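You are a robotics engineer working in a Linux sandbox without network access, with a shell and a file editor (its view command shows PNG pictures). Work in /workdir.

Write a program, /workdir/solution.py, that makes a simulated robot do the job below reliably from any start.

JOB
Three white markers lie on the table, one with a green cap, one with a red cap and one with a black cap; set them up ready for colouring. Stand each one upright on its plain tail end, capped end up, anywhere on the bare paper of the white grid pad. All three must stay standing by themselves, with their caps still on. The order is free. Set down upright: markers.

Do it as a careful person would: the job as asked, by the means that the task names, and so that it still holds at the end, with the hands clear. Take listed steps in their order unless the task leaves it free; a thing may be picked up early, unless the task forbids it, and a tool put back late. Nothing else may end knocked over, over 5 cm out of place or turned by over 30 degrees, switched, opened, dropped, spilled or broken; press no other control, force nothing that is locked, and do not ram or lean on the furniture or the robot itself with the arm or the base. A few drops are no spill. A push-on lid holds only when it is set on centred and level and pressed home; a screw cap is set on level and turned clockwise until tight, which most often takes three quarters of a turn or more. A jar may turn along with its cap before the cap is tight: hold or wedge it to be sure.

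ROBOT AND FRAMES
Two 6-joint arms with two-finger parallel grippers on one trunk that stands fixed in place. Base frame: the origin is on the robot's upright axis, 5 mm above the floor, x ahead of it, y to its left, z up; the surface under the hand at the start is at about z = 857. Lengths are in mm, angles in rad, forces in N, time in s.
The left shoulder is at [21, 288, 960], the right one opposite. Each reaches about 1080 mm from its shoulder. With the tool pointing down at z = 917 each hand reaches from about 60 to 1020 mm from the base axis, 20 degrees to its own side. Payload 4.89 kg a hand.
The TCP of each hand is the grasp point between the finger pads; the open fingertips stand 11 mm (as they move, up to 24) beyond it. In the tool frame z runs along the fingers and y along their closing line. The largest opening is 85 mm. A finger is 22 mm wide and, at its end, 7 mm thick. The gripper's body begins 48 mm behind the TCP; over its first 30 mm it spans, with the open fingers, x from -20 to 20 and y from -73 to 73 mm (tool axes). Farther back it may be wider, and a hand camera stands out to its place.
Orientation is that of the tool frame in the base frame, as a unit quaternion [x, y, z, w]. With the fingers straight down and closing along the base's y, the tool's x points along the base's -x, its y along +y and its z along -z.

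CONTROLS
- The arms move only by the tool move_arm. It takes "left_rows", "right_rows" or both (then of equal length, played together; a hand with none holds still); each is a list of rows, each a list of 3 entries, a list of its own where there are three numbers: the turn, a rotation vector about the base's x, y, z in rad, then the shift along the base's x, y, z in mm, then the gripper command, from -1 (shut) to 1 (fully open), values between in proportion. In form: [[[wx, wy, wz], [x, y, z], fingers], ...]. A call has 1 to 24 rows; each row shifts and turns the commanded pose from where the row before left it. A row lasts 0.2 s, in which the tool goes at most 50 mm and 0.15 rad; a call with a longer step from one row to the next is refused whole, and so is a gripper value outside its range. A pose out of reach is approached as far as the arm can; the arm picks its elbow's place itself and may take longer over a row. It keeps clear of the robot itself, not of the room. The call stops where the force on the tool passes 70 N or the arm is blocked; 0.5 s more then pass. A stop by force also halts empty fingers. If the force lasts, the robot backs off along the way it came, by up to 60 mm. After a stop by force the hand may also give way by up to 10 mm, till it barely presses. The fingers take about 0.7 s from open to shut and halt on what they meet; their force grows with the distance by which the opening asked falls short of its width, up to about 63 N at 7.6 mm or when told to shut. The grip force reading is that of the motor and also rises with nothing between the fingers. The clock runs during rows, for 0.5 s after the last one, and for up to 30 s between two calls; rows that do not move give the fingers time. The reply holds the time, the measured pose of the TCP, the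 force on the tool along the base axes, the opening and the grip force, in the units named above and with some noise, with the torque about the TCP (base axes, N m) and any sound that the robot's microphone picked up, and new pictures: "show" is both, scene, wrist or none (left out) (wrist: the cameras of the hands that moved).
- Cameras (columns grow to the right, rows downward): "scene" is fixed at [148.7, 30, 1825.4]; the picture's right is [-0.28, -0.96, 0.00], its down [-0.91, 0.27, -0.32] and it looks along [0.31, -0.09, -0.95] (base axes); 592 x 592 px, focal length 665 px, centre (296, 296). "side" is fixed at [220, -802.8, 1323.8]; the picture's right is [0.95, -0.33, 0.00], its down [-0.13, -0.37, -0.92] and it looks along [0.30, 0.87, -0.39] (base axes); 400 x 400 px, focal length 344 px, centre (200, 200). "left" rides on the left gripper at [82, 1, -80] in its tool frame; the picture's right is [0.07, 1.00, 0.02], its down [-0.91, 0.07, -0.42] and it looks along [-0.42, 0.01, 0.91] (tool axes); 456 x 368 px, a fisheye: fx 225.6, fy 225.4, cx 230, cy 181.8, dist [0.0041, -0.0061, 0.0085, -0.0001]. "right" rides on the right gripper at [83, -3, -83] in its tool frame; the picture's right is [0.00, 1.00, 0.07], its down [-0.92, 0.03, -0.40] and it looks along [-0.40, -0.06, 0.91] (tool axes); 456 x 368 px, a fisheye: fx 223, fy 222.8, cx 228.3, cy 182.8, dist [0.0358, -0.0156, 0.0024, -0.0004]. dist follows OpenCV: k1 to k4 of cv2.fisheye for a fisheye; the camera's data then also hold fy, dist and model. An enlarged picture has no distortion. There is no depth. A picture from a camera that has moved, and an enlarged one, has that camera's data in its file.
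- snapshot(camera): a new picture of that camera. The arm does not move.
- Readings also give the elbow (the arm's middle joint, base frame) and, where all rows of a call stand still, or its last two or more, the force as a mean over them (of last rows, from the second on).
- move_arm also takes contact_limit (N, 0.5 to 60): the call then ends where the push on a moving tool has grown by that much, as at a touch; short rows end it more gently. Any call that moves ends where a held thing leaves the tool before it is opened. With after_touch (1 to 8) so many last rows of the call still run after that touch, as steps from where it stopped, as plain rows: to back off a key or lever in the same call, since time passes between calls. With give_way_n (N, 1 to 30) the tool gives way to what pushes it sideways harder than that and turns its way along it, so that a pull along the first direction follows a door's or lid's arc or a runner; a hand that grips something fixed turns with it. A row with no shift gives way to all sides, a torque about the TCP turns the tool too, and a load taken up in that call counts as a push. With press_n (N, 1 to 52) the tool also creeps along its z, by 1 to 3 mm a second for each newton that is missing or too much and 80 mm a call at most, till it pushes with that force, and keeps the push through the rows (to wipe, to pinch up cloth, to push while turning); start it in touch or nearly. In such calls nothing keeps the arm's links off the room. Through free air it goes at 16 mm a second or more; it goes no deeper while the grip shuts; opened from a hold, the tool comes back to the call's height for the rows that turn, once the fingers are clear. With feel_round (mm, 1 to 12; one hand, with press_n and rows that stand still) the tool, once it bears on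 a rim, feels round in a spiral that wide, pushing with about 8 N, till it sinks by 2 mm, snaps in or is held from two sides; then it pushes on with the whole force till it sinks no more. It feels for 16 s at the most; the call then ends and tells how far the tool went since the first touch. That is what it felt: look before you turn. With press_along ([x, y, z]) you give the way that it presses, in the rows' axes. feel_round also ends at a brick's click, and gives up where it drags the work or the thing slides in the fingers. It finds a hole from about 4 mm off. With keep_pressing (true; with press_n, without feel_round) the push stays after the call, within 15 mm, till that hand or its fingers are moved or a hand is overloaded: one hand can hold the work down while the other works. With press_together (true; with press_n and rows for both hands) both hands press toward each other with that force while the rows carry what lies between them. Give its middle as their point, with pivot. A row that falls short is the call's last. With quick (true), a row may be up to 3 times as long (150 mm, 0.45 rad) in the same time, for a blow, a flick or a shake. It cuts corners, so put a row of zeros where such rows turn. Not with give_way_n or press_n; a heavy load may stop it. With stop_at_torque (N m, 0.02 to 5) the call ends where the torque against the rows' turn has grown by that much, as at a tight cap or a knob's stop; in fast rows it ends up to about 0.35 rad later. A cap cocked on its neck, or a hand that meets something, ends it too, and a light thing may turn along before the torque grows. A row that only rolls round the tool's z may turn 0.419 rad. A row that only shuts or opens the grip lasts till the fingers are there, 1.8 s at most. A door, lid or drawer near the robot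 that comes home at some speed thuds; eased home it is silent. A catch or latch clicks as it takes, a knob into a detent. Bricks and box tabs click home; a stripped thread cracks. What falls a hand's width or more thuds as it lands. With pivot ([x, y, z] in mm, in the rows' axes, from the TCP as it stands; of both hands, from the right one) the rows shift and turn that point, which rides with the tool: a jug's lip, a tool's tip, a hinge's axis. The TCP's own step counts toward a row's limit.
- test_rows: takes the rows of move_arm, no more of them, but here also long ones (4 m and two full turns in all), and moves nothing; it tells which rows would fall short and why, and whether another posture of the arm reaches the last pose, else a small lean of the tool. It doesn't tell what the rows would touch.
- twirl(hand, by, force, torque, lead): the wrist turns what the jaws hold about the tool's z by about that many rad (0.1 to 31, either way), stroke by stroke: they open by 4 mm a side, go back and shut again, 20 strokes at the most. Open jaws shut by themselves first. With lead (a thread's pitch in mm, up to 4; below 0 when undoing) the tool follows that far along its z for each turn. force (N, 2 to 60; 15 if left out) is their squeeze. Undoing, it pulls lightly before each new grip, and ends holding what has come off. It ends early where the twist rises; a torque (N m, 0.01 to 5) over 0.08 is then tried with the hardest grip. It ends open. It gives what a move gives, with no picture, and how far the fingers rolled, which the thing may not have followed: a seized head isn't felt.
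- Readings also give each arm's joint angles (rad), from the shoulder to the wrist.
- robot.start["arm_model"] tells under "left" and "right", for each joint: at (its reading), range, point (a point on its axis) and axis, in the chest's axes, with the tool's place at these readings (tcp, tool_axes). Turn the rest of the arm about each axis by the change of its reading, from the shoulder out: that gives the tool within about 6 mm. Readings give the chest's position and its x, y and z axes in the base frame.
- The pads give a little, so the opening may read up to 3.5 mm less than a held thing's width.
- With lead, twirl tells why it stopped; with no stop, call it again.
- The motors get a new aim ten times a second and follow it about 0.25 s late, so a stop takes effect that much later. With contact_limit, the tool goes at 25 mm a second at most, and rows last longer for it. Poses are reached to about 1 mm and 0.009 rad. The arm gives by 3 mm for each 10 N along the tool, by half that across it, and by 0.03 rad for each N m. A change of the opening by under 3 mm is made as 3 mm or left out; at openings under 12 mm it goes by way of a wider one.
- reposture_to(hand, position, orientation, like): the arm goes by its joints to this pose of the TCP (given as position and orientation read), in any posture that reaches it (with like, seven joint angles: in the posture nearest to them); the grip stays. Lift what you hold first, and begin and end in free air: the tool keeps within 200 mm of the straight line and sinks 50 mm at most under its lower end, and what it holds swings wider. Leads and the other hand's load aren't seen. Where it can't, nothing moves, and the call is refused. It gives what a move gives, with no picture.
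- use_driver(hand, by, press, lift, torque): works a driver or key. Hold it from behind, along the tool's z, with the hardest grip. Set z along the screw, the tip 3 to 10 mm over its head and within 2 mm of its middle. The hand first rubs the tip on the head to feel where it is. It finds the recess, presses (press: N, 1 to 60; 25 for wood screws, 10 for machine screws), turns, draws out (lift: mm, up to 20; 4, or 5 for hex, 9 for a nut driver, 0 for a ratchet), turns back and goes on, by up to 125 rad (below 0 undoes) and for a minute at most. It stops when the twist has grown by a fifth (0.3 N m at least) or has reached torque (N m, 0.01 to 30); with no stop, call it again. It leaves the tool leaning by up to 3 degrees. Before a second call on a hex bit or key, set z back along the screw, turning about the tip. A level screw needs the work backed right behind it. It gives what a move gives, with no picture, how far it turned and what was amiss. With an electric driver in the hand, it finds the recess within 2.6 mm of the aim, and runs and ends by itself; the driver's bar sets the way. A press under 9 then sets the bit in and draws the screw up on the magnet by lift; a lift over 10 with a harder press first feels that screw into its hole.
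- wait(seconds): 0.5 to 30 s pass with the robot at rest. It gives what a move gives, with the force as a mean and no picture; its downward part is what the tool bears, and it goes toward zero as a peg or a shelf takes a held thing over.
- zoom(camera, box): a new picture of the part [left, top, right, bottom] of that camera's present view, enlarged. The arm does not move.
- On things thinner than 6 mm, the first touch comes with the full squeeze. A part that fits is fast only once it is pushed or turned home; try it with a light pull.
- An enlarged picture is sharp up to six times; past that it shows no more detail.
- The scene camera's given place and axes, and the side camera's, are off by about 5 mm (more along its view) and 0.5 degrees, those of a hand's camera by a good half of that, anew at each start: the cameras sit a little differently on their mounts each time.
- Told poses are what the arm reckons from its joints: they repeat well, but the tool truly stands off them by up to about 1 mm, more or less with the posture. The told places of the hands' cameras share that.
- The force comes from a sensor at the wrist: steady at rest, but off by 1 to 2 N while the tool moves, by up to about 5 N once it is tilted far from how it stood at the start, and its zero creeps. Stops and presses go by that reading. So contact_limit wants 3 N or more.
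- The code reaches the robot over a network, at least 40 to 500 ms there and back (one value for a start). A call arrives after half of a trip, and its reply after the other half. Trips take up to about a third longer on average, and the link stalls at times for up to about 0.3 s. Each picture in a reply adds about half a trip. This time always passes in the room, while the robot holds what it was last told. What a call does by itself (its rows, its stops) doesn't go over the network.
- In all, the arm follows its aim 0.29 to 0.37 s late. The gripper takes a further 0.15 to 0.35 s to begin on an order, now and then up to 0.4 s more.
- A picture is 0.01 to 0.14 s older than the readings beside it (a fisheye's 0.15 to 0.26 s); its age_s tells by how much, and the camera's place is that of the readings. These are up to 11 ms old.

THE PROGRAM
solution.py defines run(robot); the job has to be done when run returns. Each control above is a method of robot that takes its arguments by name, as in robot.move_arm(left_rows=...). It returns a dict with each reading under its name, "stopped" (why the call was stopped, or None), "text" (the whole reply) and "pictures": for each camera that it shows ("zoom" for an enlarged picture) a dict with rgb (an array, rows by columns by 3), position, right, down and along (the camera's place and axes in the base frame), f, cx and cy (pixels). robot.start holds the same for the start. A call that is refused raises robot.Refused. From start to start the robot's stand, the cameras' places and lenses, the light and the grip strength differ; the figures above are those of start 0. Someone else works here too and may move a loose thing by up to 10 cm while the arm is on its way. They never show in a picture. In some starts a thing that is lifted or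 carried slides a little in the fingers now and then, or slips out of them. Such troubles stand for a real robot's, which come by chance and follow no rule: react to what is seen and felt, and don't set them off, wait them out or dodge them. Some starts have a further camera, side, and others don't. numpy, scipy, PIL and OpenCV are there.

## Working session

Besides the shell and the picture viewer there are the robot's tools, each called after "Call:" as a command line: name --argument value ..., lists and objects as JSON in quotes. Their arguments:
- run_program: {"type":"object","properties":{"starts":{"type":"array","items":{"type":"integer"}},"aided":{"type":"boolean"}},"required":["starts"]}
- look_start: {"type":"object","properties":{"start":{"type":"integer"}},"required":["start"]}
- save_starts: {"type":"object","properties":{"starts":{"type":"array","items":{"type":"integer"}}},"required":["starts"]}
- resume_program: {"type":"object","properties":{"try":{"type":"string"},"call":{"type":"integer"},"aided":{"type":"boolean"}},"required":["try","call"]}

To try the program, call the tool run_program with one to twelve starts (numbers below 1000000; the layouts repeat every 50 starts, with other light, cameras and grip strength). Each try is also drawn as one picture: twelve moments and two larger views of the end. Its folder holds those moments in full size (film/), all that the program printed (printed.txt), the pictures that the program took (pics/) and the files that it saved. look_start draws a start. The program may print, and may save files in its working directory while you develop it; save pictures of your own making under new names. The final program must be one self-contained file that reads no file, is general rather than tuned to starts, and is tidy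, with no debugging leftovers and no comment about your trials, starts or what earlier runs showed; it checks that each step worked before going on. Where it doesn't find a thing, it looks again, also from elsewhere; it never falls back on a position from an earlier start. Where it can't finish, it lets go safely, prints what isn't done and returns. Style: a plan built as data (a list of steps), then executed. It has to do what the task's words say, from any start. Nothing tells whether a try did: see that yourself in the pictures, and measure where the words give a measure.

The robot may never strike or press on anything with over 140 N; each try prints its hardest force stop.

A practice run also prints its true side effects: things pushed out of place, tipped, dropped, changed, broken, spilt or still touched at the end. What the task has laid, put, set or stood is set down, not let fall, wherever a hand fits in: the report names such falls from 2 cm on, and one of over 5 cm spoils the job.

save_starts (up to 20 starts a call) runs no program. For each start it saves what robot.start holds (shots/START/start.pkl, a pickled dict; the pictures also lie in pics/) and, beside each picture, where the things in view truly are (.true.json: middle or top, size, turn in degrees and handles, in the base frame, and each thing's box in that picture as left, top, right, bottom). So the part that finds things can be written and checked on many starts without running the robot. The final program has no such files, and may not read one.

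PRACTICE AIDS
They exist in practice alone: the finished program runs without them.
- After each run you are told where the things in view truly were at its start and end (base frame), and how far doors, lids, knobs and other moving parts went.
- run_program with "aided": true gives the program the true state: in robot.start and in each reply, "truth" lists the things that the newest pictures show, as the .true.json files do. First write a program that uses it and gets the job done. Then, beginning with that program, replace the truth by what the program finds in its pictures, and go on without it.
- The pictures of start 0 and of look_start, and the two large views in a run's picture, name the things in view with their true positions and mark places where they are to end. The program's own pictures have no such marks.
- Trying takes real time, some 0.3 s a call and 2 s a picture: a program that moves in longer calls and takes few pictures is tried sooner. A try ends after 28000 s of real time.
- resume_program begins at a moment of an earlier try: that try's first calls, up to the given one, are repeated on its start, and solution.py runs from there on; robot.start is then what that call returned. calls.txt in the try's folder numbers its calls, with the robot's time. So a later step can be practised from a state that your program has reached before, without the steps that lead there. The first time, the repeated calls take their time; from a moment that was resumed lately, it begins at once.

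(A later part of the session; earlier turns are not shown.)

```bash
cd /workdir && cat src/40_arm.py src/50_plan.py
```

```text
# ---------------------------------------------------------------- moving

class Arm:
    """Moves one arm and keeps track of the pose it was last told to take."""

    def __init__(self, robot, side):
        self.robot, self.side = robot, side
        self.linkage = Linkage(robot.start, side)
        self.reply = robot.start
        self.tcp, self.axes = self.measured()
        self.opening = min(self.reading("opening"), FULL_OPENING)

    def reading(self, name):
        return self.reply[f"{self.side}_{name}"]

    def measured(self):
        return np.array(self.reading("position")), Rotation.from_quat(self.reading("orientation")).as_matrix()

    @property
    def pose(self):
        side = unit(np.cross(UP, self.axes[:, 1]))
        lean = np.arctan2(self.axes[:, 2] @ side, -self.axes[2, 2])
        return self.linkage.unwound([*(self.tcp + self.axes @ PINCH), azimuth(side), lean])

    def rows(self, tcps, frames, stride=45.0, turn=0.14):
        fingers = 2 * self.opening / FULL_OPENING - 1
        rows, tcp, axes = [], self.tcp, self.axes
        for next_tcp, next_axes in zip(tcps, frames):
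            swing, shift = turn_between(axes, next_axes), next_tcp - tcp
            count = int(max(np.linalg.norm(swing) / turn, np.linalg.norm(shift) / stride)) + 1
            rows += [[(swing / count).tolist(), (shift / count).tolist(), fingers]] * count
            tcp, axes = next_tcp, next_axes
        return rows

    def track(self, tcps, frames, stride=45.0, **options):
        """Go through these tool frames; returns why the arm stopped early, or None."""
        rows = self.rows(tcps, frames, stride)
        for first in range(0, len(rows), 24):
            self.reply = self.robot.move_arm(**{f"{self.side}_rows": rows[first:first + 24]}, **options)
            if self.reply["stopped"]:
                break
        tcp, axes = self.measured()
        turned = np.linalg.norm(turn_between(axes, frames[-1])) < 0.025
        arrived = turned and np.linalg.norm(tcp - tcps[-1]) < 4
        stopped = self.reply["stopped"] or (None if arrived else "the arm fell short")
        self.tcp = tcp if stopped else tcps[-1]
        self.axes = frames[-1] if turned else axes
        return stopped

    def move(self, tcps, frames, stride=45.0, **options):
        stopped = self.track(tcps, frames, stride, **options)
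        if stopped:
            raise Setback(stopped)

    def follow(self, corners, stride=45.0, **options):
        self.move(*tool_frames(route([self.pose, *corners])), stride, **options)

    def shift(self, offset, stride=45.0, **options):
        self.move([self.tcp + offset], [self.axes], stride, **options)

    def lower(self, depth, stride, force):
        """Sink by at most this depth; returns whether something was touched."""
        return bool(self.track([self.tcp - depth * UP], [self.axes], stride, contact_limit=force))

    def set_fingers(self, opening):
        self.opening = float(opening)
        self.track([self.tcp] * 2, [self.axes] * 2)
        return self.reading("opening")

    def can_follow(self, corners):
        rows = self.rows(*tool_frames(route([self.pose, *corners], 400.0, 0.7)), 1e4, 10.0)
        try:
            reply = self.robot.test_rows(**{f"{self.side}_rows": rows[:24]})
        except self.robot.Refused:
            return False
        return "would fall short" not in reply["text"]

    def view(self):
        return View(self.robot.snapshot(camera=self.side)["pictures"][self.side])


# ---------------------------------------------------------------- planning

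@dataclass
class Desk:
    """What is known about the workplace."""
    table: float
    spots: np.ndarray = None
    pad: np.ndarray = None
    open_area: np.ndarray = None
    lying: dict = field(default_factory=dict)
    standing: dict = field(default_factory=dict)


@dataclass
class Transfer:
    """How one marker gets from where it lies to where it is to stand."""
    arm: Arm
    marker: Marker
    lean: float
    spot: np.ndarray
    yaw: float
    carry: float = CARRY_HEIGHTS[0]

    @property
    def grip(self):
        return grip_pose(self.arm, self.marker, self.lean)

    @property
    def place(self):
        return place_poses(self.arm, self.marker, self.lean, self.spot[None], [self.yaw])[0]

    def way_in(self, desk):
        return overhead_way(self.arm, shifted(self.grip, HOVER_HEIGHT * UP), desk)

    def way_over(self, desk):
        """Up, upright and across to just above the spot, with the tail kept low.

        The way climbs where it passes the pad's edge, so that a marker that has
        slid down onto the table is lifted over the edge and does not catch on it.
        """
        grip, place = shifted(self.grip, self.carry * UP), shifted(self.place, (self.carry - PAD_HEIGHT) * UP)
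        line = np.linspace(grip[:2], place[:2], 30)
        ramp = np.array([*line[np.argmax(depth_inside(desk.pad, line) > -30)], *place[2:]])
        corners = list(np.linspace(grip, ramp, 4))
        for corner, angle in zip(corners, np.linspace(0, np.pi / 2, 4)):
            corner[2] = grip[2] + (ramp[2] - grip[2]) * np.sin(angle)
        crest = shifted(0.3 * ramp + 0.7 * place, CREST * UP)
        return [*corners, crest, place, shifted(self.place, LAST_GAP * UP)]

    def way_out(self, desk):
        back = withdrawn(self.place)
        return [back, raised(back, desk)]

    def whole_way(self, desk):
        return [*self.way_in(desk), self.grip, *self.way_over(desk), self.place, *self.way_out(desk)]

    def swept(self, desk):
        """Points through which the carried marker passes."""
        poses = route(self.way_over(desk))
        tailward = tool_frames(poses)[1] @ [np.cos(self.lean), 0, np.sin(self.lean)]
        reaches = self.marker.barrel * (GRIP_SHARE - np.linspace(0, 1 + CAP_SHARE, 8))
        return poses[:, :3] + reaches[:, None, None] * tailward


def grip_pose(arm, marker, lean):
    return arm.linkage.unwound([*marker.at(GRIP_SHARE), azimuth(-marker.axis), lean])


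def place_poses(arm, marker, lean, spots, yaws):
    pinch = spots[:, :3] + GRIP_SHARE * marker.barrel * UP
    return arm.linkage.unwound([[*point, yaw, lean - np.pi / 2] for point in pinch for yaw in yaws])


def withdrawn(poses):
    return shifted(poses, -WITHDRAWAL * tool_frames(poses)[1][..., 2])


def raised(pose, desk):
    return shifted(pose, max(desk.table + TRAVEL_HEIGHT - pose[2], 0) * UP)


def overhead_way(arm, goal, desk):
    return [raised(arm.pose, desk), raised(goal, desk), goal]


def shortfall(have, want):
    return np.maximum(1 - have / want, 0) ** 2


def room_to_standing(points, desk):
    gaps = [gap_to_segment(points, marker.tail, marker.top) - 8 for marker in desk.standing.values()]
    return np.min([*gaps, np.full(points.shape[:-1], 1e3)], axis=0)


def clearances(arm, poses, desk, arms):
    """For each kind of obstacle, how much room the arm has at each pose."""
    centres, radii, spare = arm.linkage.posture(poses)
    centres, radii = centres[:, :-UPPER_ARM_SPHERES], radii[:-UPPER_ARM_SPHERES]
    height, from_base = centres[..., 2] - desk.table, centres - arm.linkage.base
    other = next(other for other in arms if other is not arm)
    their_centres, their_radii, _ = other.linkage.posture(other.pose[None])

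    def off_block(beside, above):
        return np.hypot(np.maximum(beside, 0), np.maximum(above, 0)) + np.minimum(np.maximum(beside, above), 0)

    gaps = {
        "table": np.where(np.arange(len(radii)) < FINGER_SPHERES, 1e3, height - FLAT_THINGS),
        "clutter": off_block(depth_inside(desk.open_area, centres), height - TALL_THINGS),
        "trunk": off_block(from_base[..., 0] - 100, from_base[..., 2] + 160),
        "other arm": (cdist(centres.reshape(-1, 3), their_centres[0]) - their_radii).min(1).reshape(height.shape),
        "standing": room_to_standing(centres, desk),
    }
    apart = np.linalg.norm(centres[:, JUTTING_SPHERES, None] - centres[:, None, FOREARM_SPHERES], axis=-1)
    own = (apart - radii[JUTTING_SPHERES, None] - radii[FOREARM_SPHERES]).min(axis=(1, 2))
    return {"joints": spare, "own arm": own, **{kind: (gap - radii).min(axis=1) for kind, gap in gaps.items()}}


def risk(rooms):
    """How badly these clearances fall short; 0 where there is plenty of room."""
    total = 0.0
    for kind, room in rooms.items():
        least, wanted, weight = ROOM[kind]
        total = total + weight * shortfall(room, wanted) + FORBIDDEN * (room < least)
    return total


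def choose_transfer(marker, desk, arms):
    """The safest arm, lean, spot and hand direction with which the whole way can be driven."""
    yaws = np.radians(np.arange(0, 360, 15))
    spots = desk.spots
    spot_cost = 8 * shortfall(spots[:, 3], 55) + np.linalg.norm(spots[:, :3] - marker.at(0.5), axis=1) / 80
    for other in desk.standing.values():
        spot_cost += 8 * shortfall(np.linalg.norm(spots[:, :3] - other.tail, axis=1), 170)
    for other in desk.lying.values():
        if other.colour != marker.colour:
            spot_cost += 20 * shortfall(gap_to_segment(spots[:, :3], other.tail, other.top), 120)
    best = np.argsort(spot_cost)[:30]
    spots, spot_cost = spots[best], spot_cost[best]

    options = []
    for arm in arms:
        for lean in PICK_LEANS:
            grip = grip_pose(arm, marker, lean)
            places = place_poses(arm, marker, lean, spots, yaws)
            effort = (np.repeat(spot_cost, len(yaws)) + 0.15 * np.abs(places[:, 3] - grip[3])
                      + ((lean - BEST_LEAN) / 0.25) ** 2)
            cost = effort + sum(risk(clearances(arm, poses, desk, arms)) for poses in (grip[None], places))
            for turn, yaw in enumerate(yaws):
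                spot = np.argmin(cost[turn::len(yaws)])
                options.append((cost[spot * len(yaws) + turn], Transfer(arm, marker, lean, spots[spot, :3], yaw)))

    ranked = []
    for cost, low in sorted(options, key=lambda option: option[0])[:60]:
        for carry in CARRY_HEIGHTS:
            transfer = replace(low, carry=carry)
            on_way = risk(clearances(transfer.arm, route(transfer.whole_way(desk)), desk, arms)).max()
            on_way += risk({"standing": room_to_standing(transfer.swept(desk), desk).min() - 8})
            ranked.append((cost + on_way + carry / 50, transfer))
    for cost, transfer in sorted(ranked, key=lambda option: option[0])[:60]:
        if cost < FORBIDDEN and transfer.arm.can_follow(transfer.whole_way(desk)):
            return transfer
    raise Setback("there is no safe way to stand it up")
```

```bash
cd /workdir && cat dev/aided.py dev/aided_run.py dev/logwrap.py dev/truth.py dev/sheet.py dev/mont.py; grep -n -i -E "SETBACK|MOVED" runs/005_start*/out.txt | head -40
```

```text
def true_marker(T,c):
    m=T[c+' marker']; a=np.radians(m['yaw']-90-3.3); u=heading(a)
    cap=T.get(c+' marker cap')
    if cap is not None and abs(np.linalg.norm(np.array(cap['centre'])-m['centre'])-0.435*m['size'][2])<2: u=unit(np.array(cap['centre'])-m['centre'])
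    L=m['size'][2]
    return Marker(c,np.array(m['centre'])-u*L/2,u,L*113/139)
def true_desk(T):
    p=T['grid paper pad']; k=p['size'][0]/432; a=np.radians(p['yaw']+90); ex,ey=heading(a),heading(a+np.pi/2)
    c=np.array([*p['centre'][:2],p['foot_top_z'][1]])
    d=Desk(T['red marker']['foot_top_z'][0])
    d.spots=np.array([[*(c+k*(x*ex+y*ey)),k*min(x+140,-15-x,216-abs(y))] for x in (-100,-80,-60) for y in range(-180,181,20)])
    d.lying={col:true_marker(T,col) for col in COLOURS}
    pts=[(c+k*(x*ex+y*ey))[:2] for x,y in ((-140,-216),(-140,216),(-15,216),(140,-216))]
    d.pad=ConvexHull(pts).equations
    for m in d.lying.values():
        for e in (m.tail,m.top): pts+=list((e+55*heading(np.arange(8)*np.pi/4))[:,:2])
    pts+=[[0,q[1]] for q in pts]
    d.open_area=ConvexHull(pts).equations
    return d
def park_pose(arm,desk):
    return arm.linkage.unwound([arm.linkage.base[0]+400,arm.linkage.base[1],desk.table+280,np.pi,0])

def describe(tr,d,arms):
    m=tr.marker; cl={k:v.min() for k,v in clearances(tr.arm,route(tr.whole_way(d)),d,arms).items()}
    return f"{'far ' if m.axis[0]>0 else 'near'} y{m.tail[1]:4.0f} {tr.arm.side[0]} l{np.degrees(tr.lean):.0f} dir{(np.degrees(tr.yaw))-180:4.0f} s{tr.spot[1]:4.0f} {'HI' if tr.carry>50 else ''}"+' '.join(f'{k[:2]}{v:.2g}' for k,v in cl.items() if v<ROOM[k][1]*.7)
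def zoom_on(robot,camera,view,points,margin=6):
    px,_=view.project(points); H,W=view.rgb.shape[:2]
    lo=np.clip(px.min(0)-margin,0,[W-20,H-20]); hi=np.clip(px.max(0)+margin,lo+16,[W,H])
    return View(robot.zoom(camera=camera,box=[int(v) for v in (*lo,*hi)])["pictures"]["zoom"])
def inhand(robot,arm,c,tag):
    T=robot.truth; m=T[c+' marker']; p,R=arm.measured()
    print(f"  {tag:8s} t={arm.reply['time']} tool",np.round(R.T@(np.array(m['centre'])-p),0),'tilt',m['tilt'],'z',m['foot_top_z'],'open',arm.reading('opening'),arm.reading('gripper_force'),arm.reply['stopped'] and arm.reply['stopped'][:70])
def run(robot):
    arms=[Arm(robot,'left'),Arm(robot,'right')]
    d=true_desk(robot.truth)
    def park(a): a.opening=PICK_OPENING; a.follow(overhead_way(a,park_pose(a,d),d))
    def survey():
        v=View(robot.snapshot(camera='scene')['pictures']['scene'])
        c=d.spots[:,:3].mean(0)
        zoom_on(robot,'scene',v,[c+[x,y,0] for x in(-330,150) for y in(-280,280)])
    for a in arms: park(a)
    survey()
    mid=np.mean([m.at(.5) for m in d.lying.values()],0)
    todo=[m.colour for m in sorted(d.lying.values(),key=lambda m:np.linalg.norm(m.at(.5)-mid))]
    n=0
    while todo and n<6:
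        n+=1; c=todo[0]; m=d.lying[c]=true_marker(robot.truth,c)
        tr=choose_transfer(m,d,arms); arm=tr.arm; print(c,describe(tr,d,arms))
        try:
            arm.follow(tr.way_in(d)); arm.view()
            for k in range(3):
                m2=true_marker(robot.truth,c)
                if np.linalg.norm(m2.at(.5)-tr.marker.at(.5))>4:
                    print('  MOVED',k,m2.at(.5)-tr.marker.at(.5),np.degrees(azimuth(m2.axis)-azimuth(tr.marker.axis))); tr.marker=m2
                    arm.follow([shifted(arm.pose,50*UP),shifted(tr.grip,HOVER_HEIGHT*UP)]); arm.view()
                elif k: break
                tr.marker=m2
                arm.follow([shifted(tr.grip,25*UP)]); arm.view()
            arm.shift(-17*UP)
            if not arm.lower(20,1.0,4): raise Setback('no table')
            print('  touch',round((arm.tcp+arm.axes@FINGER_CORNER)[2]-d.table,1))
            arm.shift(2*UP); v=arm.view(); inhand(robot,arm,c,'before')
            arm.set_fingers(0); inhand(robot,arm,c,'gripped')
            pts=[m2.at(s)+arm.axes[:,1]*y for s in(-.1,.65) for y in(-20,20)]
            zoom_on(robot,arm.side,v,pts)
            over=tr.way_over(d)
            arm.follow(over[:4]); inhand(robot,arm,c,'turned')
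            arm.follow(over[4:],25); zoom_on(robot,arm.side,v,pts); inhand(robot,arm,c,'over')
            arm.lower(28,1.5,3.5); inhand(robot,arm,c,'down'); zoom_on(robot,arm.side,v,pts)
            arm.set_fingers(22); arm.set_fingers(RELEASE_OPENING); inhand(robot,arm,c,'open')
            out=tr.way_out(d); arm.follow(out[:1],20); arm.view(); inhand(robot,arm,c,'back')
            arm.follow(out[1:])
            if robot.truth[c+' marker']['tilt']<5:
                todo.pop(0); del d.lying[c]; d.standing[c]=Marker(c,tr.spot,UP,m.barrel)
        except Setback as e:
            print('  SETBACK',e); inhand(robot,arm,c,'fail'); arm.view(); arm.set_fingers(RELEASE_OPENING); arm.follow([withdrawn(arm.pose)])
        park(arm); survey(); print('  now',{c:(robot.truth[c+' marker']['tilt'],robot.truth[c+' marker']['centre']) for c in COLOURS},robot.truth['grid paper pad']['centre'])
    print('RESULT',{c:(robot.truth[c+' marker']['tilt'],robot.truth[c+' marker']['centre']) for c in COLOURS})


# ---- dev logging
import pickle as _pickle, time as _time
class _Proxy:
    def __init__(s, r): s._r=r; s.start=r.start; s.Refused=r.Refused; s.log=[('start',{},r.start)]; s.truth={}; s._t(r.start)
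    def _t(s,r):
        for t in r.get('truth',[]) or []: s.truth[t['name']]=t
    def __getattr__(s,n):
        f=getattr(s._r,n)
        def g(**k):
            import sys
            fr=sys._getframe(1); st=[]
            while fr and len(st)<7: st.append(fr.f_code.co_name); fr=fr.f_back
            r=f(**k); s.log.append((n,{**k,'_stack':st},r)); s._t(r); return r
        return g
_run=run
import builtins as _b
_out=open('out.txt','w')
def print(*a): _b.print(*a,file=_out,flush=True)
def run(robot):
    p=_Proxy(robot); t=_time.process_time()
    try: _run(p)
    finally:
        _pickle.dump(p.log,open('log.pkl','wb')); print('cpu',round(_time.process_time()-t,1))
import json,glob,pickle
def truth(i):
    T={}
    for f in sorted(glob.glob(f'/workdir/shots/{i}/pics/*.true.json')):
        for t in json.load(open(f))['things']: T[t['name']]=t
    return T
def start(i): return pickle.load(open(f'/workdir/shots/{i}/start.pkl','rb'))
import sys,numpy as np,cv2,os
cols=int(sys.argv[1]); fs=sys.argv[2:]
ims=[]
for f in fs:
    im=cv2.imread(f); cv2.putText(im,'/'.join(f.split('/')[-3:]).replace('pics/',''),(5,15),0,0.45,(0,255,255),1); ims.append(im)
H=max(i.shape[0] for i in ims);W=max(i.shape[1] for i in ims)
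rows=(len(ims)+cols-1)//cols
M=np.zeros((rows*H,cols*W,3),np.uint8)
for k,im in enumerate(ims):
    M[k//cols*H:k//cols*H+im.shape[0],k%cols*W:k%cols*W+im.shape[1]]=im
cv2.imwrite(os.environ.get('OUT','/workdir/dev/m.png'),M)
import pickle,sys,numpy as np,cv2
from PIL import Image
cam=sys.argv[1]; ids=[int(a) for a in sys.argv[3:]]; cols=int(sys.argv[2])
ims=[]
for i in ids:
    s=pickle.load(open(f'shots/{i}/start.pkl','rb'))
    if cam not in s['pictures']: continue
    im=np.ascontiguousarray(s['pictures'][cam]['rgb']).copy()
    cv2.putText(im,str(i),(5,20),0,0.7,(255,255,0),2)
    ims.append(im)
H=max(i.shape[0] for i in ims);W=max(i.shape[1] for i in ims)
rows=(len(ims)+cols-1)//cols
M=np.zeros((rows*H,cols*W,3),np.uint8)
for k,im in enumerate(ims):
    M[k//cols*H:k//cols*H+im.shape[0],k%cols*W:k%cols*W+im.shape[1]]=im
Image.fromarray(M).save('dev/m.png')
runs/005_start13/out.txt:5:  SETBACK stopped in row 5 (left hand): the held thing left the tool; the commanded pose is now the measured one
runs/005_start14/out.txt:5:  SETBACK stopped in row 5 (right hand): the held thing left the tool; the commanded pose is now the measured one
runs/005_start8/out.txt:25:  SETBACK stopped in row 8 (left hand): the held thing left the tool; the commanded pose is now the measured one
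```

```bash
cd /workdir && for i in 8 13 14; do echo == $i; cut -c1-190 runs/005_start$i/out.txt; done; for i in 3 4 7 9 10 15 16 17 23; do echo == $i; grep -E " over | down " runs/005_start$i/out.txt | cut -c1-110; done
```

```text
== 8
green near y -13 r l30 dir 135 s   5 
  touch -0.4
  before   t=21.4 tool [ 7.  0. 28.] tilt 90 z [749.0, 762.0] open 36.0 0.0 None
  gripped  t=23.5 tool [ 7.  0. 28.] tilt 90 z [749.0, 762.0] open 14.4 52.0 None
  turned   t=27.8 tool [ 7.  0. 28.] tilt 1 z [772.0, 898.0] open 14.4 51.6 None
  over     t=29.9 tool [ 7. -1. 28.] tilt 0 z [770.0, 896.0] open 14.4 52.0 None
  down     t=33.2 tool [ 6. -0. 27.] tilt 0 z [754.0, 881.0] open 14.4 51.9 stopped in row 13 (right hand): the force on the tool changed by as mu
  open     t=36.5 tool [ 7. -1. 27.] tilt 0 z [754.0, 881.0] open 50.4 0.1 None
  back     t=38.4 tool [ 8. -2. 98.] tilt 0 z [754.0, 881.0] open 50.4 0.1 None
  now {'green': (0, [557.0, 5.0, 818.0]), 'red': (90, [380.0, -172.0, 755.0]), 'black': (90, [351.0, 144.0, 755.0])} [631.0, 29.0, 753.0]
black far  y 163 r l30 dir  15 s 157 
  touch -0.3
  before   t=58.7 tool [ 7.  0. 29.] tilt 90 z [749.0, 762.0] open 36.4 0.0 None
  gripped  t=60.6 tool [ 7.  0. 29.] tilt 90 z [749.0, 762.0] open 14.4 51.9 None
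  turned   t=64.7 tool [ 8. -1. 28.] tilt 0 z [771.0, 897.0] open 14.4 51.4 None
  over     t=66.8 tool [ 9.  0. 29.] tilt 0 z [768.0, 894.0] open 14.4 51.6 None
  down     t=70.0 tool [ 8.  0. 28.] tilt 0 z [754.0, 881.0] open 14.4 52.0 stopped in row 12 (right hand): the force on the tool changed by as mu
  open     t=73.5 tool [ 8.  0. 28.] tilt 0 z [754.0, 881.0] open 50.4 0.0 None
  back     t=75.4 tool [ 7.  0. 99.] tilt 0 z [754.0, 881.0] open 50.4 0.0 None
  now {'green': (0, [556.0, 5.0, 817.0]), 'red': (90, [380.0, -172.0, 755.0]), 'black': (0, [546.0, 157.0, 818.0])} [631.0, 29.0, 753.0]
red near y-187 l l30 dir -30 s-129 cl9.8
  touch -0.7
  before   t=97.7 tool [ 8.  0. 29.] tilt 90 z [749.0, 762.0] open 36.4 0.1 None
  gripped  t=99.6 tool [ 8.  0. 29.] tilt 90 z [749.0, 762.0] open 14.4 51.9 None
  SETBACK stopped in row 8 (left hand): the held thing left the tool; the commanded pose is now the measured one
  fail     t=101.9 tool [-9. -9. 66.] tilt 90 z [746.0, 765.0] open 0.0 42.0 stopped in row 8 (left hand): the held thing left the tool; the comman
  now {'green': (0, [556.0, 5.0, 817.0]), 'red': (90, [390.0, -152.0, 755.0]), 'black': (0, [546.0, 157.0, 818.0])} [631.0, 29.0, 753.0]
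red near y-138 l l30 dir -15 s-129 cl12
  touch -0.6
  before   t=127.5 tool [ 8. -0. 28.] tilt 90 z [746.0, 765.0] open 35.6 0.1 None
  gripped  t=129.4 tool [ 8. -0. 29.] tilt 90 z [746.0, 765.0] open 14.8 51.8 None
  turned   t=136.8 tool [ 6. -0. 28.] tilt 1 z [772.0, 898.0] open 14.4 51.9 None
  over     t=139.0 tool [ 7. -0. 28.] tilt 1 z [770.0, 896.0] open 14.4 52.2 None
  down     t=142.2 tool [ 7. -0. 28.] tilt 1 z [754.0, 881.0] open 14.4 52.1 stopped in row 13 (left hand): the force on the tool changed by as muc
  open     t=145.7 tool [ 7. -0. 29.] tilt 0 z [754.0, 880.0] open 50.4 0.1 None
  back     t=147.6 tool [  7.  -0. 100.] tilt 0 z [754.0, 880.0] open 50.4 0.1 None
  now {'green': (0, [556.0, 5.0, 817.0]), 'red': (0, [567.0, -129.0, 817.0]), 'black': (0, [546.0, 157.0, 817.0])} [631.0, 29.0, 753.0]
RESULT {'green': (0, [556.0, 5.0, 817.0]), 'red': (0, [567.0, -129.0, 817.0]), 'black': (0, [546.0, 157.0, 817.0])}
cpu 2.8
== 13
black far  y -20 l l30 dir   0 s -13 
  touch -0.6
  before   t=20.8 tool [10. -0. 28.] tilt 90 z [879.0, 894.0] open 36.4 0.0 None
  gripped  t=23.6 tool [10. -0. 27.] tilt 90 z [879.0, 894.0] open 16.3 70.2 None
  SETBACK stopped in row 5 (left hand): the held thing left the tool; the commanded pose is now the measured one
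  fail     t=26.0 tool [14. -3. 76.] tilt 90 z [879.0, 894.0] open 0.0 57.1 stopped in row 5 (left hand): the held thing left the tool; the comman
  now {'green': (90, [391.0, -177.0, 887.0]), 'red': (90, [384.0, 112.0, 887.0]), 'black': (90, [391.0, -21.0, 887.0])} [664.0, -14.0, 884.0]
black far  y -22 l l30 dir   0 s -34 
  touch -0.6
  before   t=50.0 tool [11.  1. 28.] tilt 90 z [879.0, 894.0] open 36.0 0.1 None
  gripped  t=52.8 tool [11. -0. 28.] tilt 90 z [879.0, 894.0] open 16.3 70.9 None
  turned   t=57.6 tool [10. -0. 29.] tilt 1 z [902.0, 1043.0] open 16.3 70.7 None
  over     t=60.0 tool [10. -0. 29.] tilt 1 z [899.0, 1041.0] open 16.3 70.9 None
  down     t=63.7 tool [10. -0. 30.] tilt 1 z [886.0, 1028.0] open 16.3 71.1 stopped in row 12 (left hand): the force on the tool changed by as muc
  open     t=68.1 tool [10.  1. 29.] tilt 0 z [886.0, 1028.0] open 50.0 0.1 None
  back     t=69.9 tool [10.  1. 97.] tilt 0 z [886.0, 1028.0] open 50.0 0.1 None
  now {'green': (90, [391.0, -177.0, 887.0]), 'red': (90, [384.0, 112.0, 887.0]), 'black': (0, [577.0, -33.0, 957.0])} [664.0, -14.0, 884.0]
red far  y 126 r l30 dir  15 s 137 
  touch 0.1
  before   t=92.3 tool [ 9.  0. 28.] tilt 90 z [879.0, 894.0] open 36.4 0.1 None
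  gripped  t=95.2 tool [ 9.  0. 28.] tilt 90 z [879.0, 894.0] open 16.3 71.1 None
  turned   t=99.9 tool [ 9. -0. 29.] tilt 0 z [903.0, 1044.0] open 16.3 70.7 None
  over     t=102.3 tool [ 9. -0. 28.] tilt 0 z [900.0, 1042.0] open 16.3 70.8 None
  down     t=106.2 tool [ 9. -0. 28.] tilt 0 z [886.0, 1028.0] open 16.3 71.2 stopped in row 12 (right hand): the force on the tool changed by as mu
  open     t=110.5 tool [ 9. -0. 28.] tilt 0 z [886.0, 1028.0] open 50.0 0.1 None
  back     t=112.7 tool [ 9.  0. 98.] tilt 0 z [886.0, 1028.0] open 50.0 0.0 None
  now {'green': (90, [391.0, -177.0, 887.0]), 'red': (0, [581.0, 137.0, 957.0]), 'black': (0, [577.0, -33.0, 957.0])} [664.0, -14.0, 884.0]
green far  y-151 l l25 dir -30 s-184 jo0.14 cl1.5
  touch -0.6
  before   t=136.6 tool [11.  0. 26.] tilt 90 z [879.0, 894.0] open 36.0 0.1 None
  gripped  t=139.2 tool [11.  0. 26.] tilt 90 z [879.0, 894.0] open 16.3 70.6 None
  turned   t=143.9 tool [ 9. -0. 27.] tilt 0 z [902.0, 1044.0] open 16.3 71.0 None
  over     t=146.3 tool [10.  1. 27.] tilt 0 z [900.0, 1042.0] open 16.3 71.0 None
  down     t=150.2 tool [ 9.  0. 27.] tilt 0 z [886.0, 1028.0] open 16.3 70.6 stopped in row 12 (left hand): the force on the tool changed by as muc
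  open     t=154.6 tool [ 9.  0. 27.] tilt 0 z [886.0, 1028.0] open 50.0 0.0 None
  back     t=156.8 tool [ 9.  0. 98.] tilt 0 z [886.0, 1028.0] open 50.0 0.1 None
  now {'green': (0, [576.0, -183.0, 957.0]), 'red': (0, [581.0, 137.0, 957.0]), 'black': (0, [577.0, -33.0, 957.0])} [664.0, -14.0, 884.0]
RESULT {'green': (0, [576.0, -183.0, 957.0]), 'red': (0, [581.0, 137.0, 957.0]), 'black': (0, [577.0, -33.0, 957.0])}
cpu 2.7
== 14
green far  y   4 r l30 dir 135 s  43 
  touch -0.1
  before   t=18.1 tool [ 7. -0. 29.] tilt 90 z [655.0, 668.0] open 35.9 0.1 None
  gripped  t=20.2 tool [ 7. -0. 29.] tilt 90 z [655.0, 668.0] open 14.4 54.8 None
  SETBACK stopped in row 5 (right hand): the held thing left the tool; the commanded pose is now the measured one
  fail     t=22.1 tool [ 6.  7. 62.] tilt 90 z [655.0, 668.0] open 0.0 41.8 stopped in row 5 (right hand): the held thing left the tool; the comma
  now {'green': (90, [385.0, 17.0, 661.0]), 'red': (90, [374.0, -133.0, 661.0]), 'black': (90, [360.0, 111.0, 661.0])} [629.0, 51.0, 658.0]
green far  y  -2 l l40 dir  30 s  43 
  touch -0.4
  before   t=42.8 tool [ 5.  1. 31.] tilt 90 z [655.0, 668.0] open 36.7 0.1 None
  gripped  t=45.0 tool [ 6. -0. 31.] tilt 90 z [655.0, 668.0] open 14.0 54.7 None
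  turned   t=49.3 tool [ 5. -0. 32.] tilt 2 z [676.0, 798.0] open 14.0 54.3 None
  over     t=51.7 tool [ 5. -0. 32.] tilt 2 z [673.0, 796.0] open 14.0 55.0 None
  down     t=55.0 tool [ 5. -0. 31.] tilt 2 z [660.0, 782.0] open 14.0 54.3 stopped in row 12 (left hand): the force on the tool changed by as muc
  open     t=58.7 tool [ 4. -0. 33.] tilt 0 z [660.0, 782.0] open 49.9 0.1 None
  back     t=60.3 tool [  3.   2. 103.] tilt 0 z [660.0, 782.0] open 49.9 0.0 None
  now {'green': (0, [558.0, 46.0, 721.0]), 'red': (90, [374.0, -133.0, 661.0]), 'black': (90, [360.0, 111.0, 661.0])} [629.0, 51.0, 658.0]
black far  y 103 r l40 dir  45 s 190 
  touch -0.1
  before   t=79.1 tool [ 5. -0. 31.] tilt 90 z [655.0, 668.0] open 35.5 0.0 None
  gripped  t=81.2 tool [ 5. -0. 31.] tilt 90 z [655.0, 668.0] open 14.0 54.2 None
  turned   t=85.5 tool [ 5. -0. 31.] tilt 1 z [676.0, 798.0] open 14.0 54.7 None
  over     t=87.7 tool [ 6. -0. 31.] tilt 1 z [673.0, 796.0] open 14.0 54.8 None
  down     t=91.1 tool [ 5. -0. 31.] tilt 1 z [660.0, 782.0] open 14.0 54.8 stopped in row 12 (right hand): the force on the tool changed by as mu
  open     t=94.6 tool [ 5. -0. 31.] tilt 0 z [660.0, 782.0] open 49.9 0.1 None
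  back     t=96.3 tool [  4.  -2. 100.] tilt 0 z [660.0, 782.0] open 49.9 0.0 None
  now {'green': (0, [558.0, 46.0, 721.0]), 'red': (90, [374.0, -133.0, 661.0]), 'black': (0, [541.0, 190.0, 721.0])} [629.0, 51.0, 658.0]
red far  y-135 l l30 dir -30 s-104 cl-11
  touch -0.6
  before   t=116.8 tool [ 7.  1. 28.] tilt 90 z [655.0, 668.0] open 35.9 0.1 None
  gripped  t=118.9 tool [ 7. -0. 28.] tilt 90 z [655.0, 668.0] open 14.4 55.2 None
  turned   t=123.2 tool [ 6. -0. 28.] tilt 1 z [677.0, 799.0] open 14.4 54.8 None
  over     t=125.5 tool [ 7.  1. 29.] tilt 1 z [674.0, 796.0] open 14.4 54.9 None
  down     t=128.9 tool [ 6.  0. 28.] tilt 1 z [660.0, 782.0] open 14.4 55.1 stopped in row 13 (left hand): the force on the tool changed by as muc
  open     t=132.4 tool [ 7.  1. 28.] tilt 0 z [660.0, 782.0] open 49.9 0.0 None
  back     t=134.4 tool [ 7.  1. 98.] tilt 0 z [660.0, 782.0] open 49.9 0.1 None
  now {'green': (0, [558.0, 46.0, 721.0]), 'red': (0, [572.0, -103.0, 721.0]), 'black': (0, [541.0, 190.0, 721.0])} [629.0, 51.0, 658.0]
RESULT {'green': (0, [558.0, 46.0, 721.0]), 'red': (0, [572.0, -103.0, 721.0]), 'black': (0, [541.0, 190.0, 721.0])}
cpu 2.5
== 3
  over     t=27.9 tool [ 8. -1. 28.] tilt 1 z [802.0, 941.0] open 16.0 66.5 None
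  down     t=31.3 tool [ 9. -1. 28.] tilt 0 z [788.0, 927.0] open 16.0 66.4 stopped in row 13 (left hand): the
  over     t=63.9 tool [10. -0. 27.] tilt 0 z [801.0, 940.0] open 16.0 66.8 None
  down     t=67.2 tool [11.  0. 27.] tilt 0 z [788.0, 926.0] open 16.0 67.0 stopped in row 12 (left hand): the
  over     t=100.6 tool [ 9.  0. 29.] tilt 0 z [802.0, 940.0] open 16.0 66.3 None
  down     t=103.9 tool [ 9.  0. 28.] tilt 0 z [788.0, 926.0] open 16.0 66.1 stopped in row 12 (right hand): t
== 4
  over     t=34.2 tool [ 7. -0. 28.] tilt 0 z [794.0, 921.0] open 14.7 78.4 None
  down     t=38.2 tool [ 7. -1. 28.] tilt 0 z [780.0, 907.0] open 14.7 78.4 stopped in row 12 (right hand): th
  over     t=86.8 tool [ 7.  1. 29.] tilt 0 z [794.0, 922.0] open 14.7 78.7 None
  down     t=91.2 tool [ 7.  1. 29.] tilt 0 z [780.0, 907.0] open 14.7 78.9 stopped in row 14 (left hand): the
  over     t=139.1 tool [ 8. -0. 27.] tilt 0 z [794.0, 922.0] open 14.7 79.2 None
  down     t=143.1 tool [ 9. -1. 27.] tilt 0 z [780.0, 907.0] open 14.7 78.5 stopped in row 12 (right hand): t
== 7
  over     t=25.8 tool [10.  0. 28.] tilt 0 z [891.0, 1033.0] open 16.4 52.5 None
  down     t=29.1 tool [ 9.  0. 28.] tilt 0 z [877.0, 1018.0] open 16.4 53.4 stopped in row 13 (left hand): th
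  over     t=59.1 tool [ 8. -0. 30.] tilt 1 z [891.0, 1032.0] open 16.4 52.6 None
  down     t=62.4 tool [ 8.  0. 30.] tilt 1 z [877.0, 1019.0] open 16.4 52.6 stopped in row 13 (right hand): t
  over     t=91.3 tool [10. -0. 32.] tilt 0 z [890.0, 1031.0] open 16.4 52.4 None
  down     t=94.2 tool [10. -0. 31.] tilt 0 z [877.0, 1018.0] open 16.4 53.0 stopped in row 11 (left hand): th
== 9
  over     t=30.2 tool [ 8. -0. 28.] tilt 0 z [725.0, 854.0] open 14.7 56.4 None
  down     t=33.3 tool [ 9. -0. 28.] tilt 0 z [711.0, 840.0] open 14.7 56.7 stopped in row 12 (right hand): th
  over     t=66.3 tool [ 8. -0. 29.] tilt 0 z [724.0, 853.0] open 14.7 57.1 None
  down     t=69.6 tool [ 8. -1. 29.] tilt 0 z [711.0, 840.0] open 14.7 56.6 stopped in row 13 (right hand): th
  over     t=108.8 tool [ 6. -1. 30.] tilt 0 z [725.0, 854.0] open 14.7 56.7 None
  down     t=112.1 tool [ 7. -0. 30.] tilt 0 z [711.0, 840.0] open 14.7 56.4 stopped in row 13 (left hand): th
== 10
  over     t=28.6 tool [ 7. -0. 31.] tilt 1 z [707.0, 831.0] open 14.3 36.7 None
  down     t=31.6 tool [ 7. -0. 31.] tilt 1 z [695.0, 819.0] open 14.3 36.8 stopped in row 10 (left hand): the
  over     t=65.5 tool [ 7. -0. 29.] tilt 0 z [709.0, 833.0] open 14.3 37.7 None
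  down     t=68.9 tool [ 7. -1. 29.] tilt 0 z [695.0, 819.0] open 14.3 36.5 stopped in row 12 (right hand): th
  over     t=102.4 tool [ 6. -0. 30.] tilt 1 z [709.0, 833.0] open 14.3 37.1 None
  down     t=105.7 tool [ 6. -0. 31.] tilt 1 z [695.0, 819.0] open 14.3 36.8 stopped in row 12 (left hand): th
== 15
  over     t=32.2 tool [ 8.  0. 28.] tilt 0 z [781.0, 909.0] open 14.8 37.8 None
  down     t=35.9 tool [ 8. -0. 29.] tilt 0 z [768.0, 895.0] open 14.8 38.0 stopped in row 12 (right hand): th
  over     t=73.4 tool [ 6.  0. 28.] tilt 0 z [783.0, 910.0] open 14.8 37.8 None
  down     t=77.3 tool [ 7.  0. 29.] tilt 0 z [768.0, 895.0] open 14.8 38.3 stopped in row 13 (left hand): the
  over     t=119.8 tool [ 8.  0. 27.] tilt 0 z [782.0, 909.0] open 14.8 38.3 None
  down     t=123.5 tool [ 9.  0. 27.] tilt 0 z [768.0, 895.0] open 14.8 37.8 stopped in row 13 (right hand): t
== 16
  over     t=28.1 tool [ 8.  1. 28.] tilt 0 z [753.0, 876.0] open 14.4 43.5 None
  down     t=31.3 tool [ 8.  0. 29.] tilt 0 z [740.0, 864.0] open 14.4 43.7 stopped in row 11 (left hand): the
  over     t=65.0 tool [ 8.  0. 30.] tilt 2 z [752.0, 875.0] open 14.4 43.7 None
  down     t=68.2 tool [ 8. -0. 31.] tilt 2 z [740.0, 864.0] open 14.4 43.5 stopped in row 11 (left hand): the
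  over     t=102.5 tool [ 9. -0. 34.] tilt 5 z [749.0, 873.0] open 14.4 44.2 None
  down     t=105.4 tool [ 9. -0. 34.] tilt 5 z [740.0, 864.0] open 14.4 44.6 stopped in row 10 (right hand): t
== 17
  over     t=29.9 tool [ 9.  0. 28.] tilt 1 z [864.0, 1004.0] open 16.3 28.0 None
  down     t=33.3 tool [ 8.  0. 28.] tilt 0 z [849.0, 989.0] open 16.3 27.9 stopped in row 13 (left hand): the
  over     t=73.6 tool [ 9. -0. 29.] tilt 0 z [863.0, 1003.0] open 16.3 27.6 None
  down     t=77.0 tool [ 8.  0. 29.] tilt 0 z [849.0, 989.0] open 16.3 27.7 stopped in row 13 (left hand): the
  over     t=109.7 tool [ 9.  1. 28.] tilt 0 z [864.0, 1004.0] open 16.3 27.7 None
  down     t=113.2 tool [ 8.  1. 28.] tilt 0 z [849.0, 989.0] open 16.3 27.5 stopped in row 13 (right hand): t
== 23
  over     t=26.7 tool [ 9. -1. 28.] tilt 1 z [901.0, 1044.0] open 16.4 58.8 None
  down     t=30.0 tool [ 9. -0. 29.] tilt 1 z [887.0, 1029.0] open 16.4 58.2 stopped in row 13 (left hand): th
  over     t=60.8 tool [ 9. -1. 31.] tilt 0 z [900.0, 1042.0] open 16.4 59.2 None
  down     t=64.0 tool [ 9. -0. 30.] tilt 0 z [887.0, 1029.0] open 16.4 58.6 stopped in row 12 (left hand): th
  over     t=94.0 tool [ 9.  0. 30.] tilt 1 z [901.0, 1043.0] open 16.7 58.8 None
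  down     t=97.4 tool [ 9.  0. 30.] tilt 1 z [887.0, 1029.0] open 16.4 58.9 stopped in row 13 (right hand): t
```

```bash
cd /workdir && python dev/mont.py scene 4 0 1 2 3 4 5 6 7 8 9 10 15; nproc; free -g
```

```text
2
               total        used        free      shared  buff/cache   available
Mem:               3           0           3           0           0           3
Swap:              0           0           0
```

View /workdir/dev/m.png

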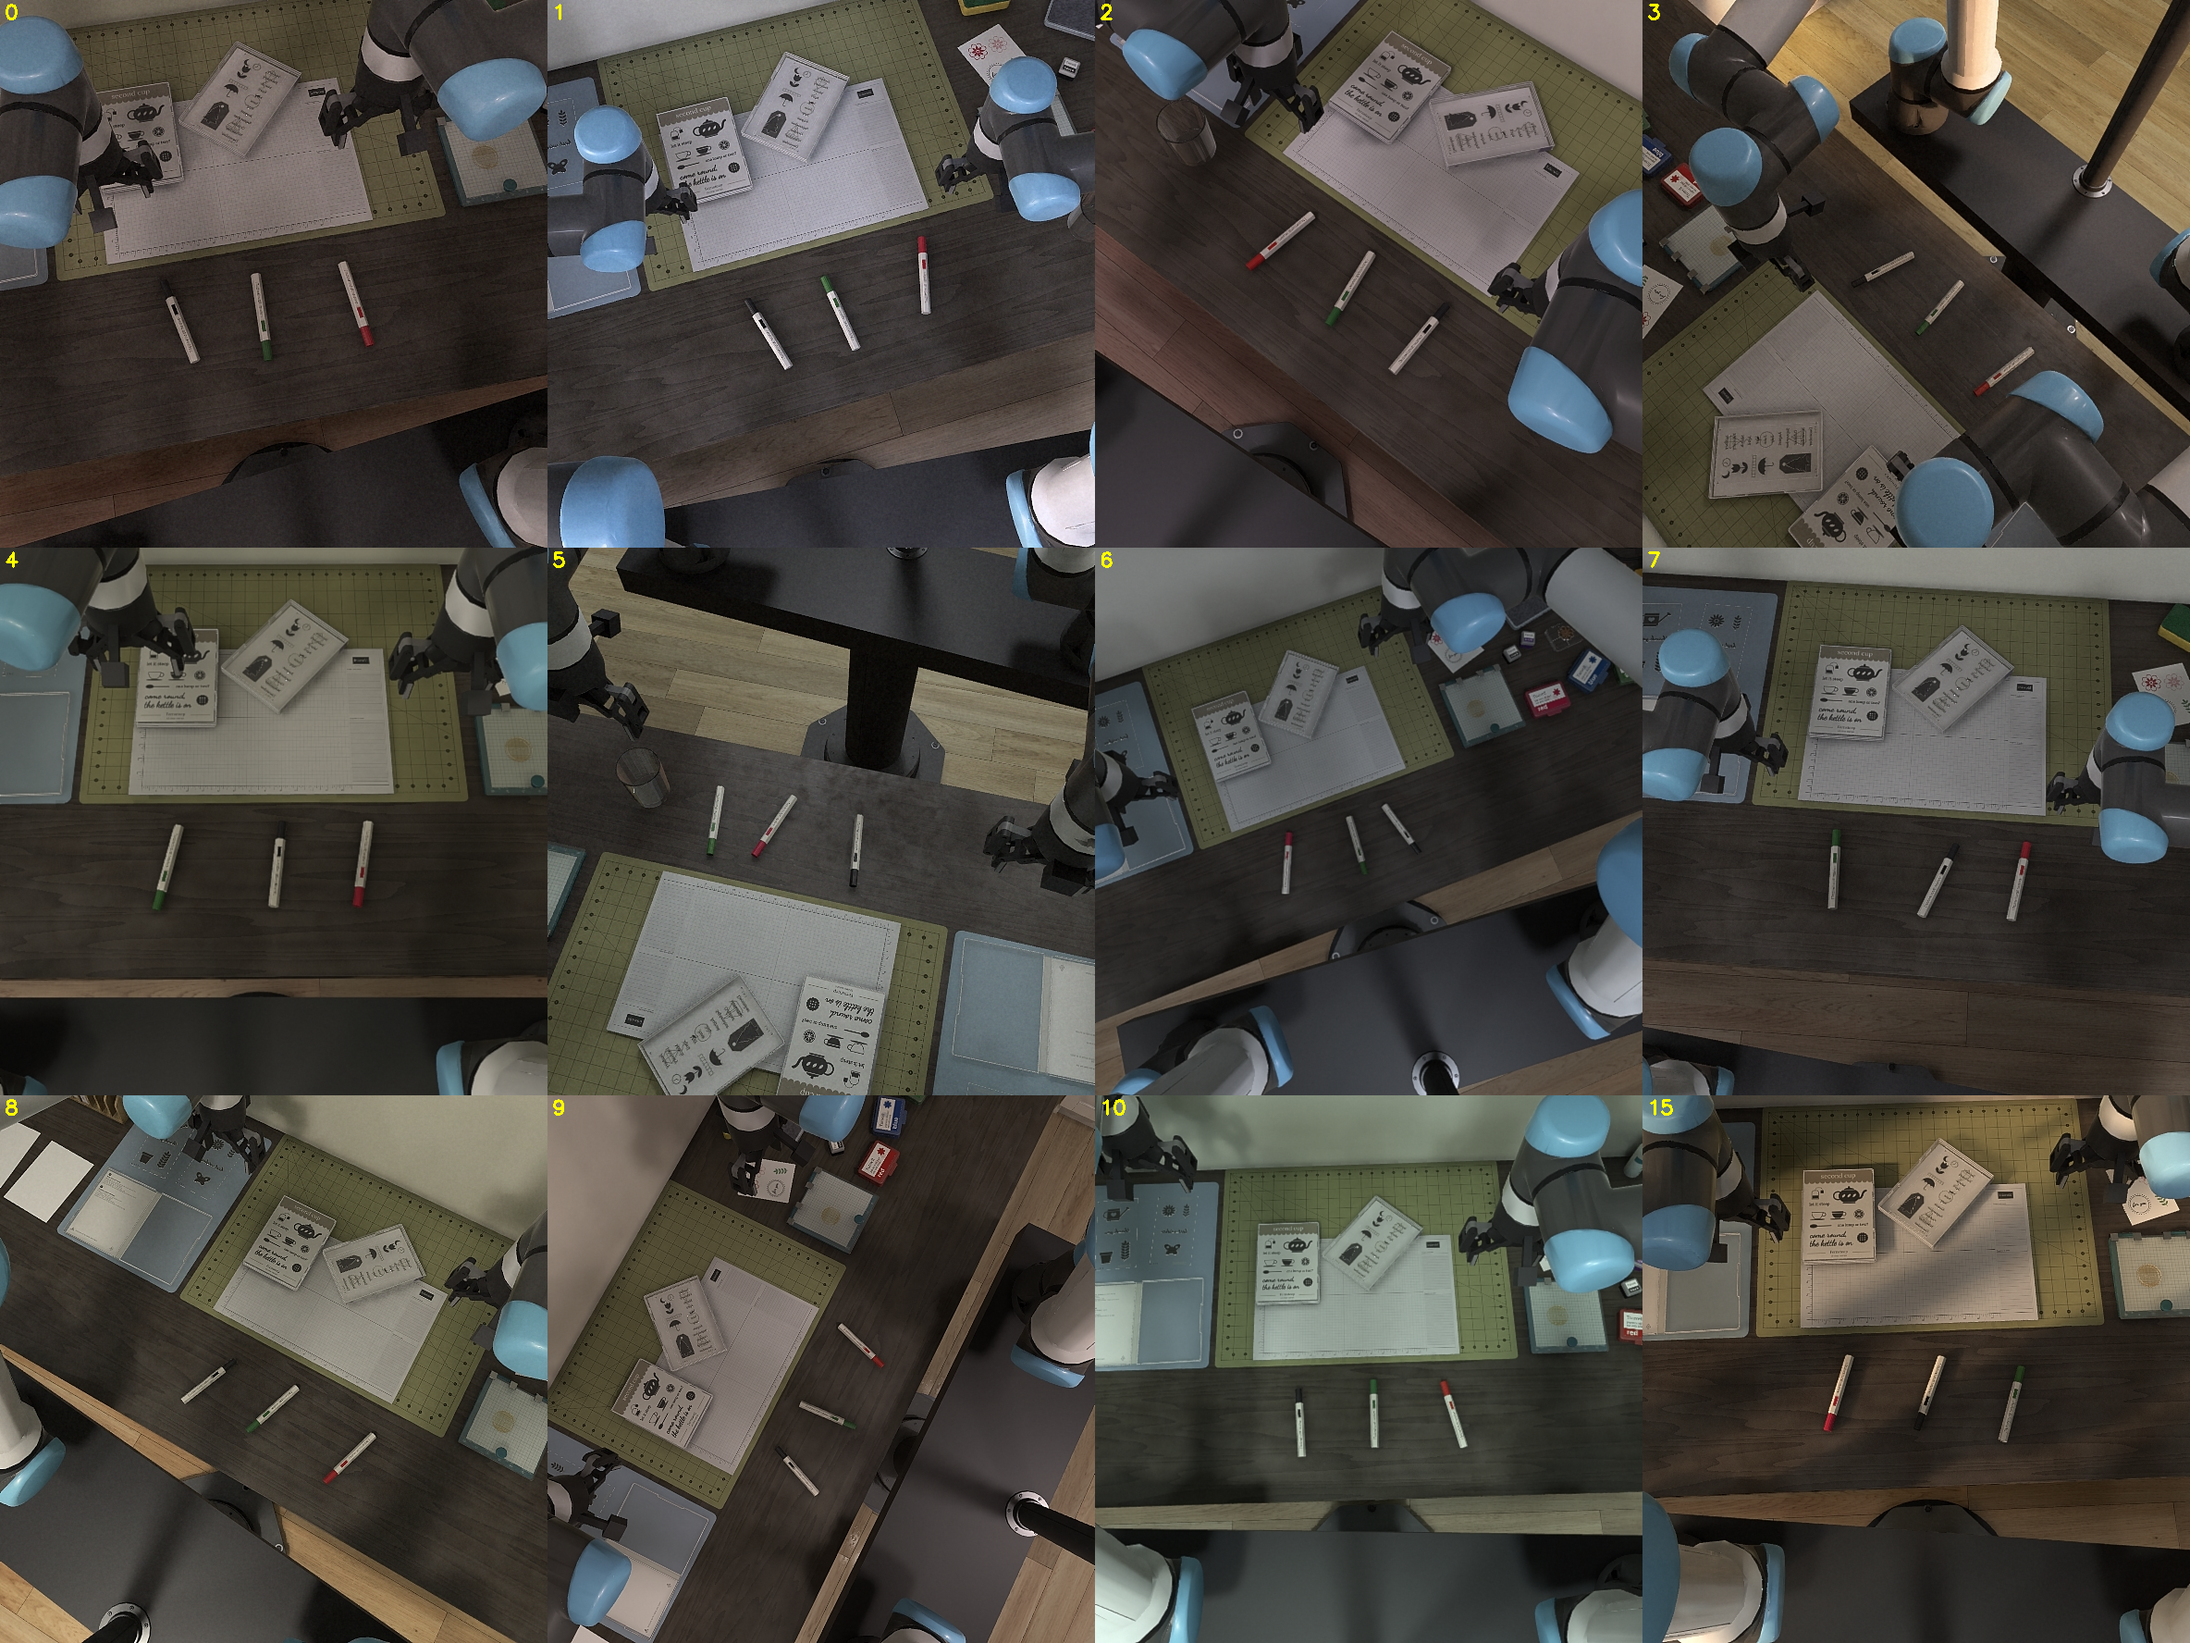

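```bash
cd /workdir && python dev/mont.py left 4 0 1 2 3 4 5 6 15; ls runs/005_start8 runs/005_start8/pics | head -80 | tr '\n' ' '
```

```text
runs/005_start8: calls.txt film film.png log.pkl out.txt pics printed.txt solution.py  runs/005_start8/pics: 000_left.json 000_left.png 000_right.json 000_right.png 000_scene.json 000_scene.png 000_side.json 000_side.png 004_scene.json 004_scene.png 005_zoom.json 005_zoom.png 010_right.json 010_right.png 012_right.json 012_right.png 017_right.json 017_right.png 019_zoom.json 019_zoom.png 023_zoom.json 023_zoom.png 026_zoom.json 026_zoom.png 031_right.json 031_right.png 035_scene.json 035_scene.png 036_zoom.json 036_zoom.png 040_right.json 040_right.png 042_right.json 042_right.png 047_right.json 047_right.png 049_zoom.json 049_zoom.png 053_zoom.json 053_zoom.png 056_zoom.json 056_zoom.png 061_right.json 061_right.png 065_scene.json 065_scene.png 066_zoom.json 066_zoom.png 071_left.json 071_left.png 073_left.json 073_left.png 078_left.json 078_left.png 081_zoom.json 081_zoom.png 083_left.json 083_left.png 090_scene.json 090_scene.png 091_zoom.json 091_zoom.png 096_left.json 096_left.png 098_left.json 098_left.png 103_left.json 103_left.png 105_zoom.json 
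```

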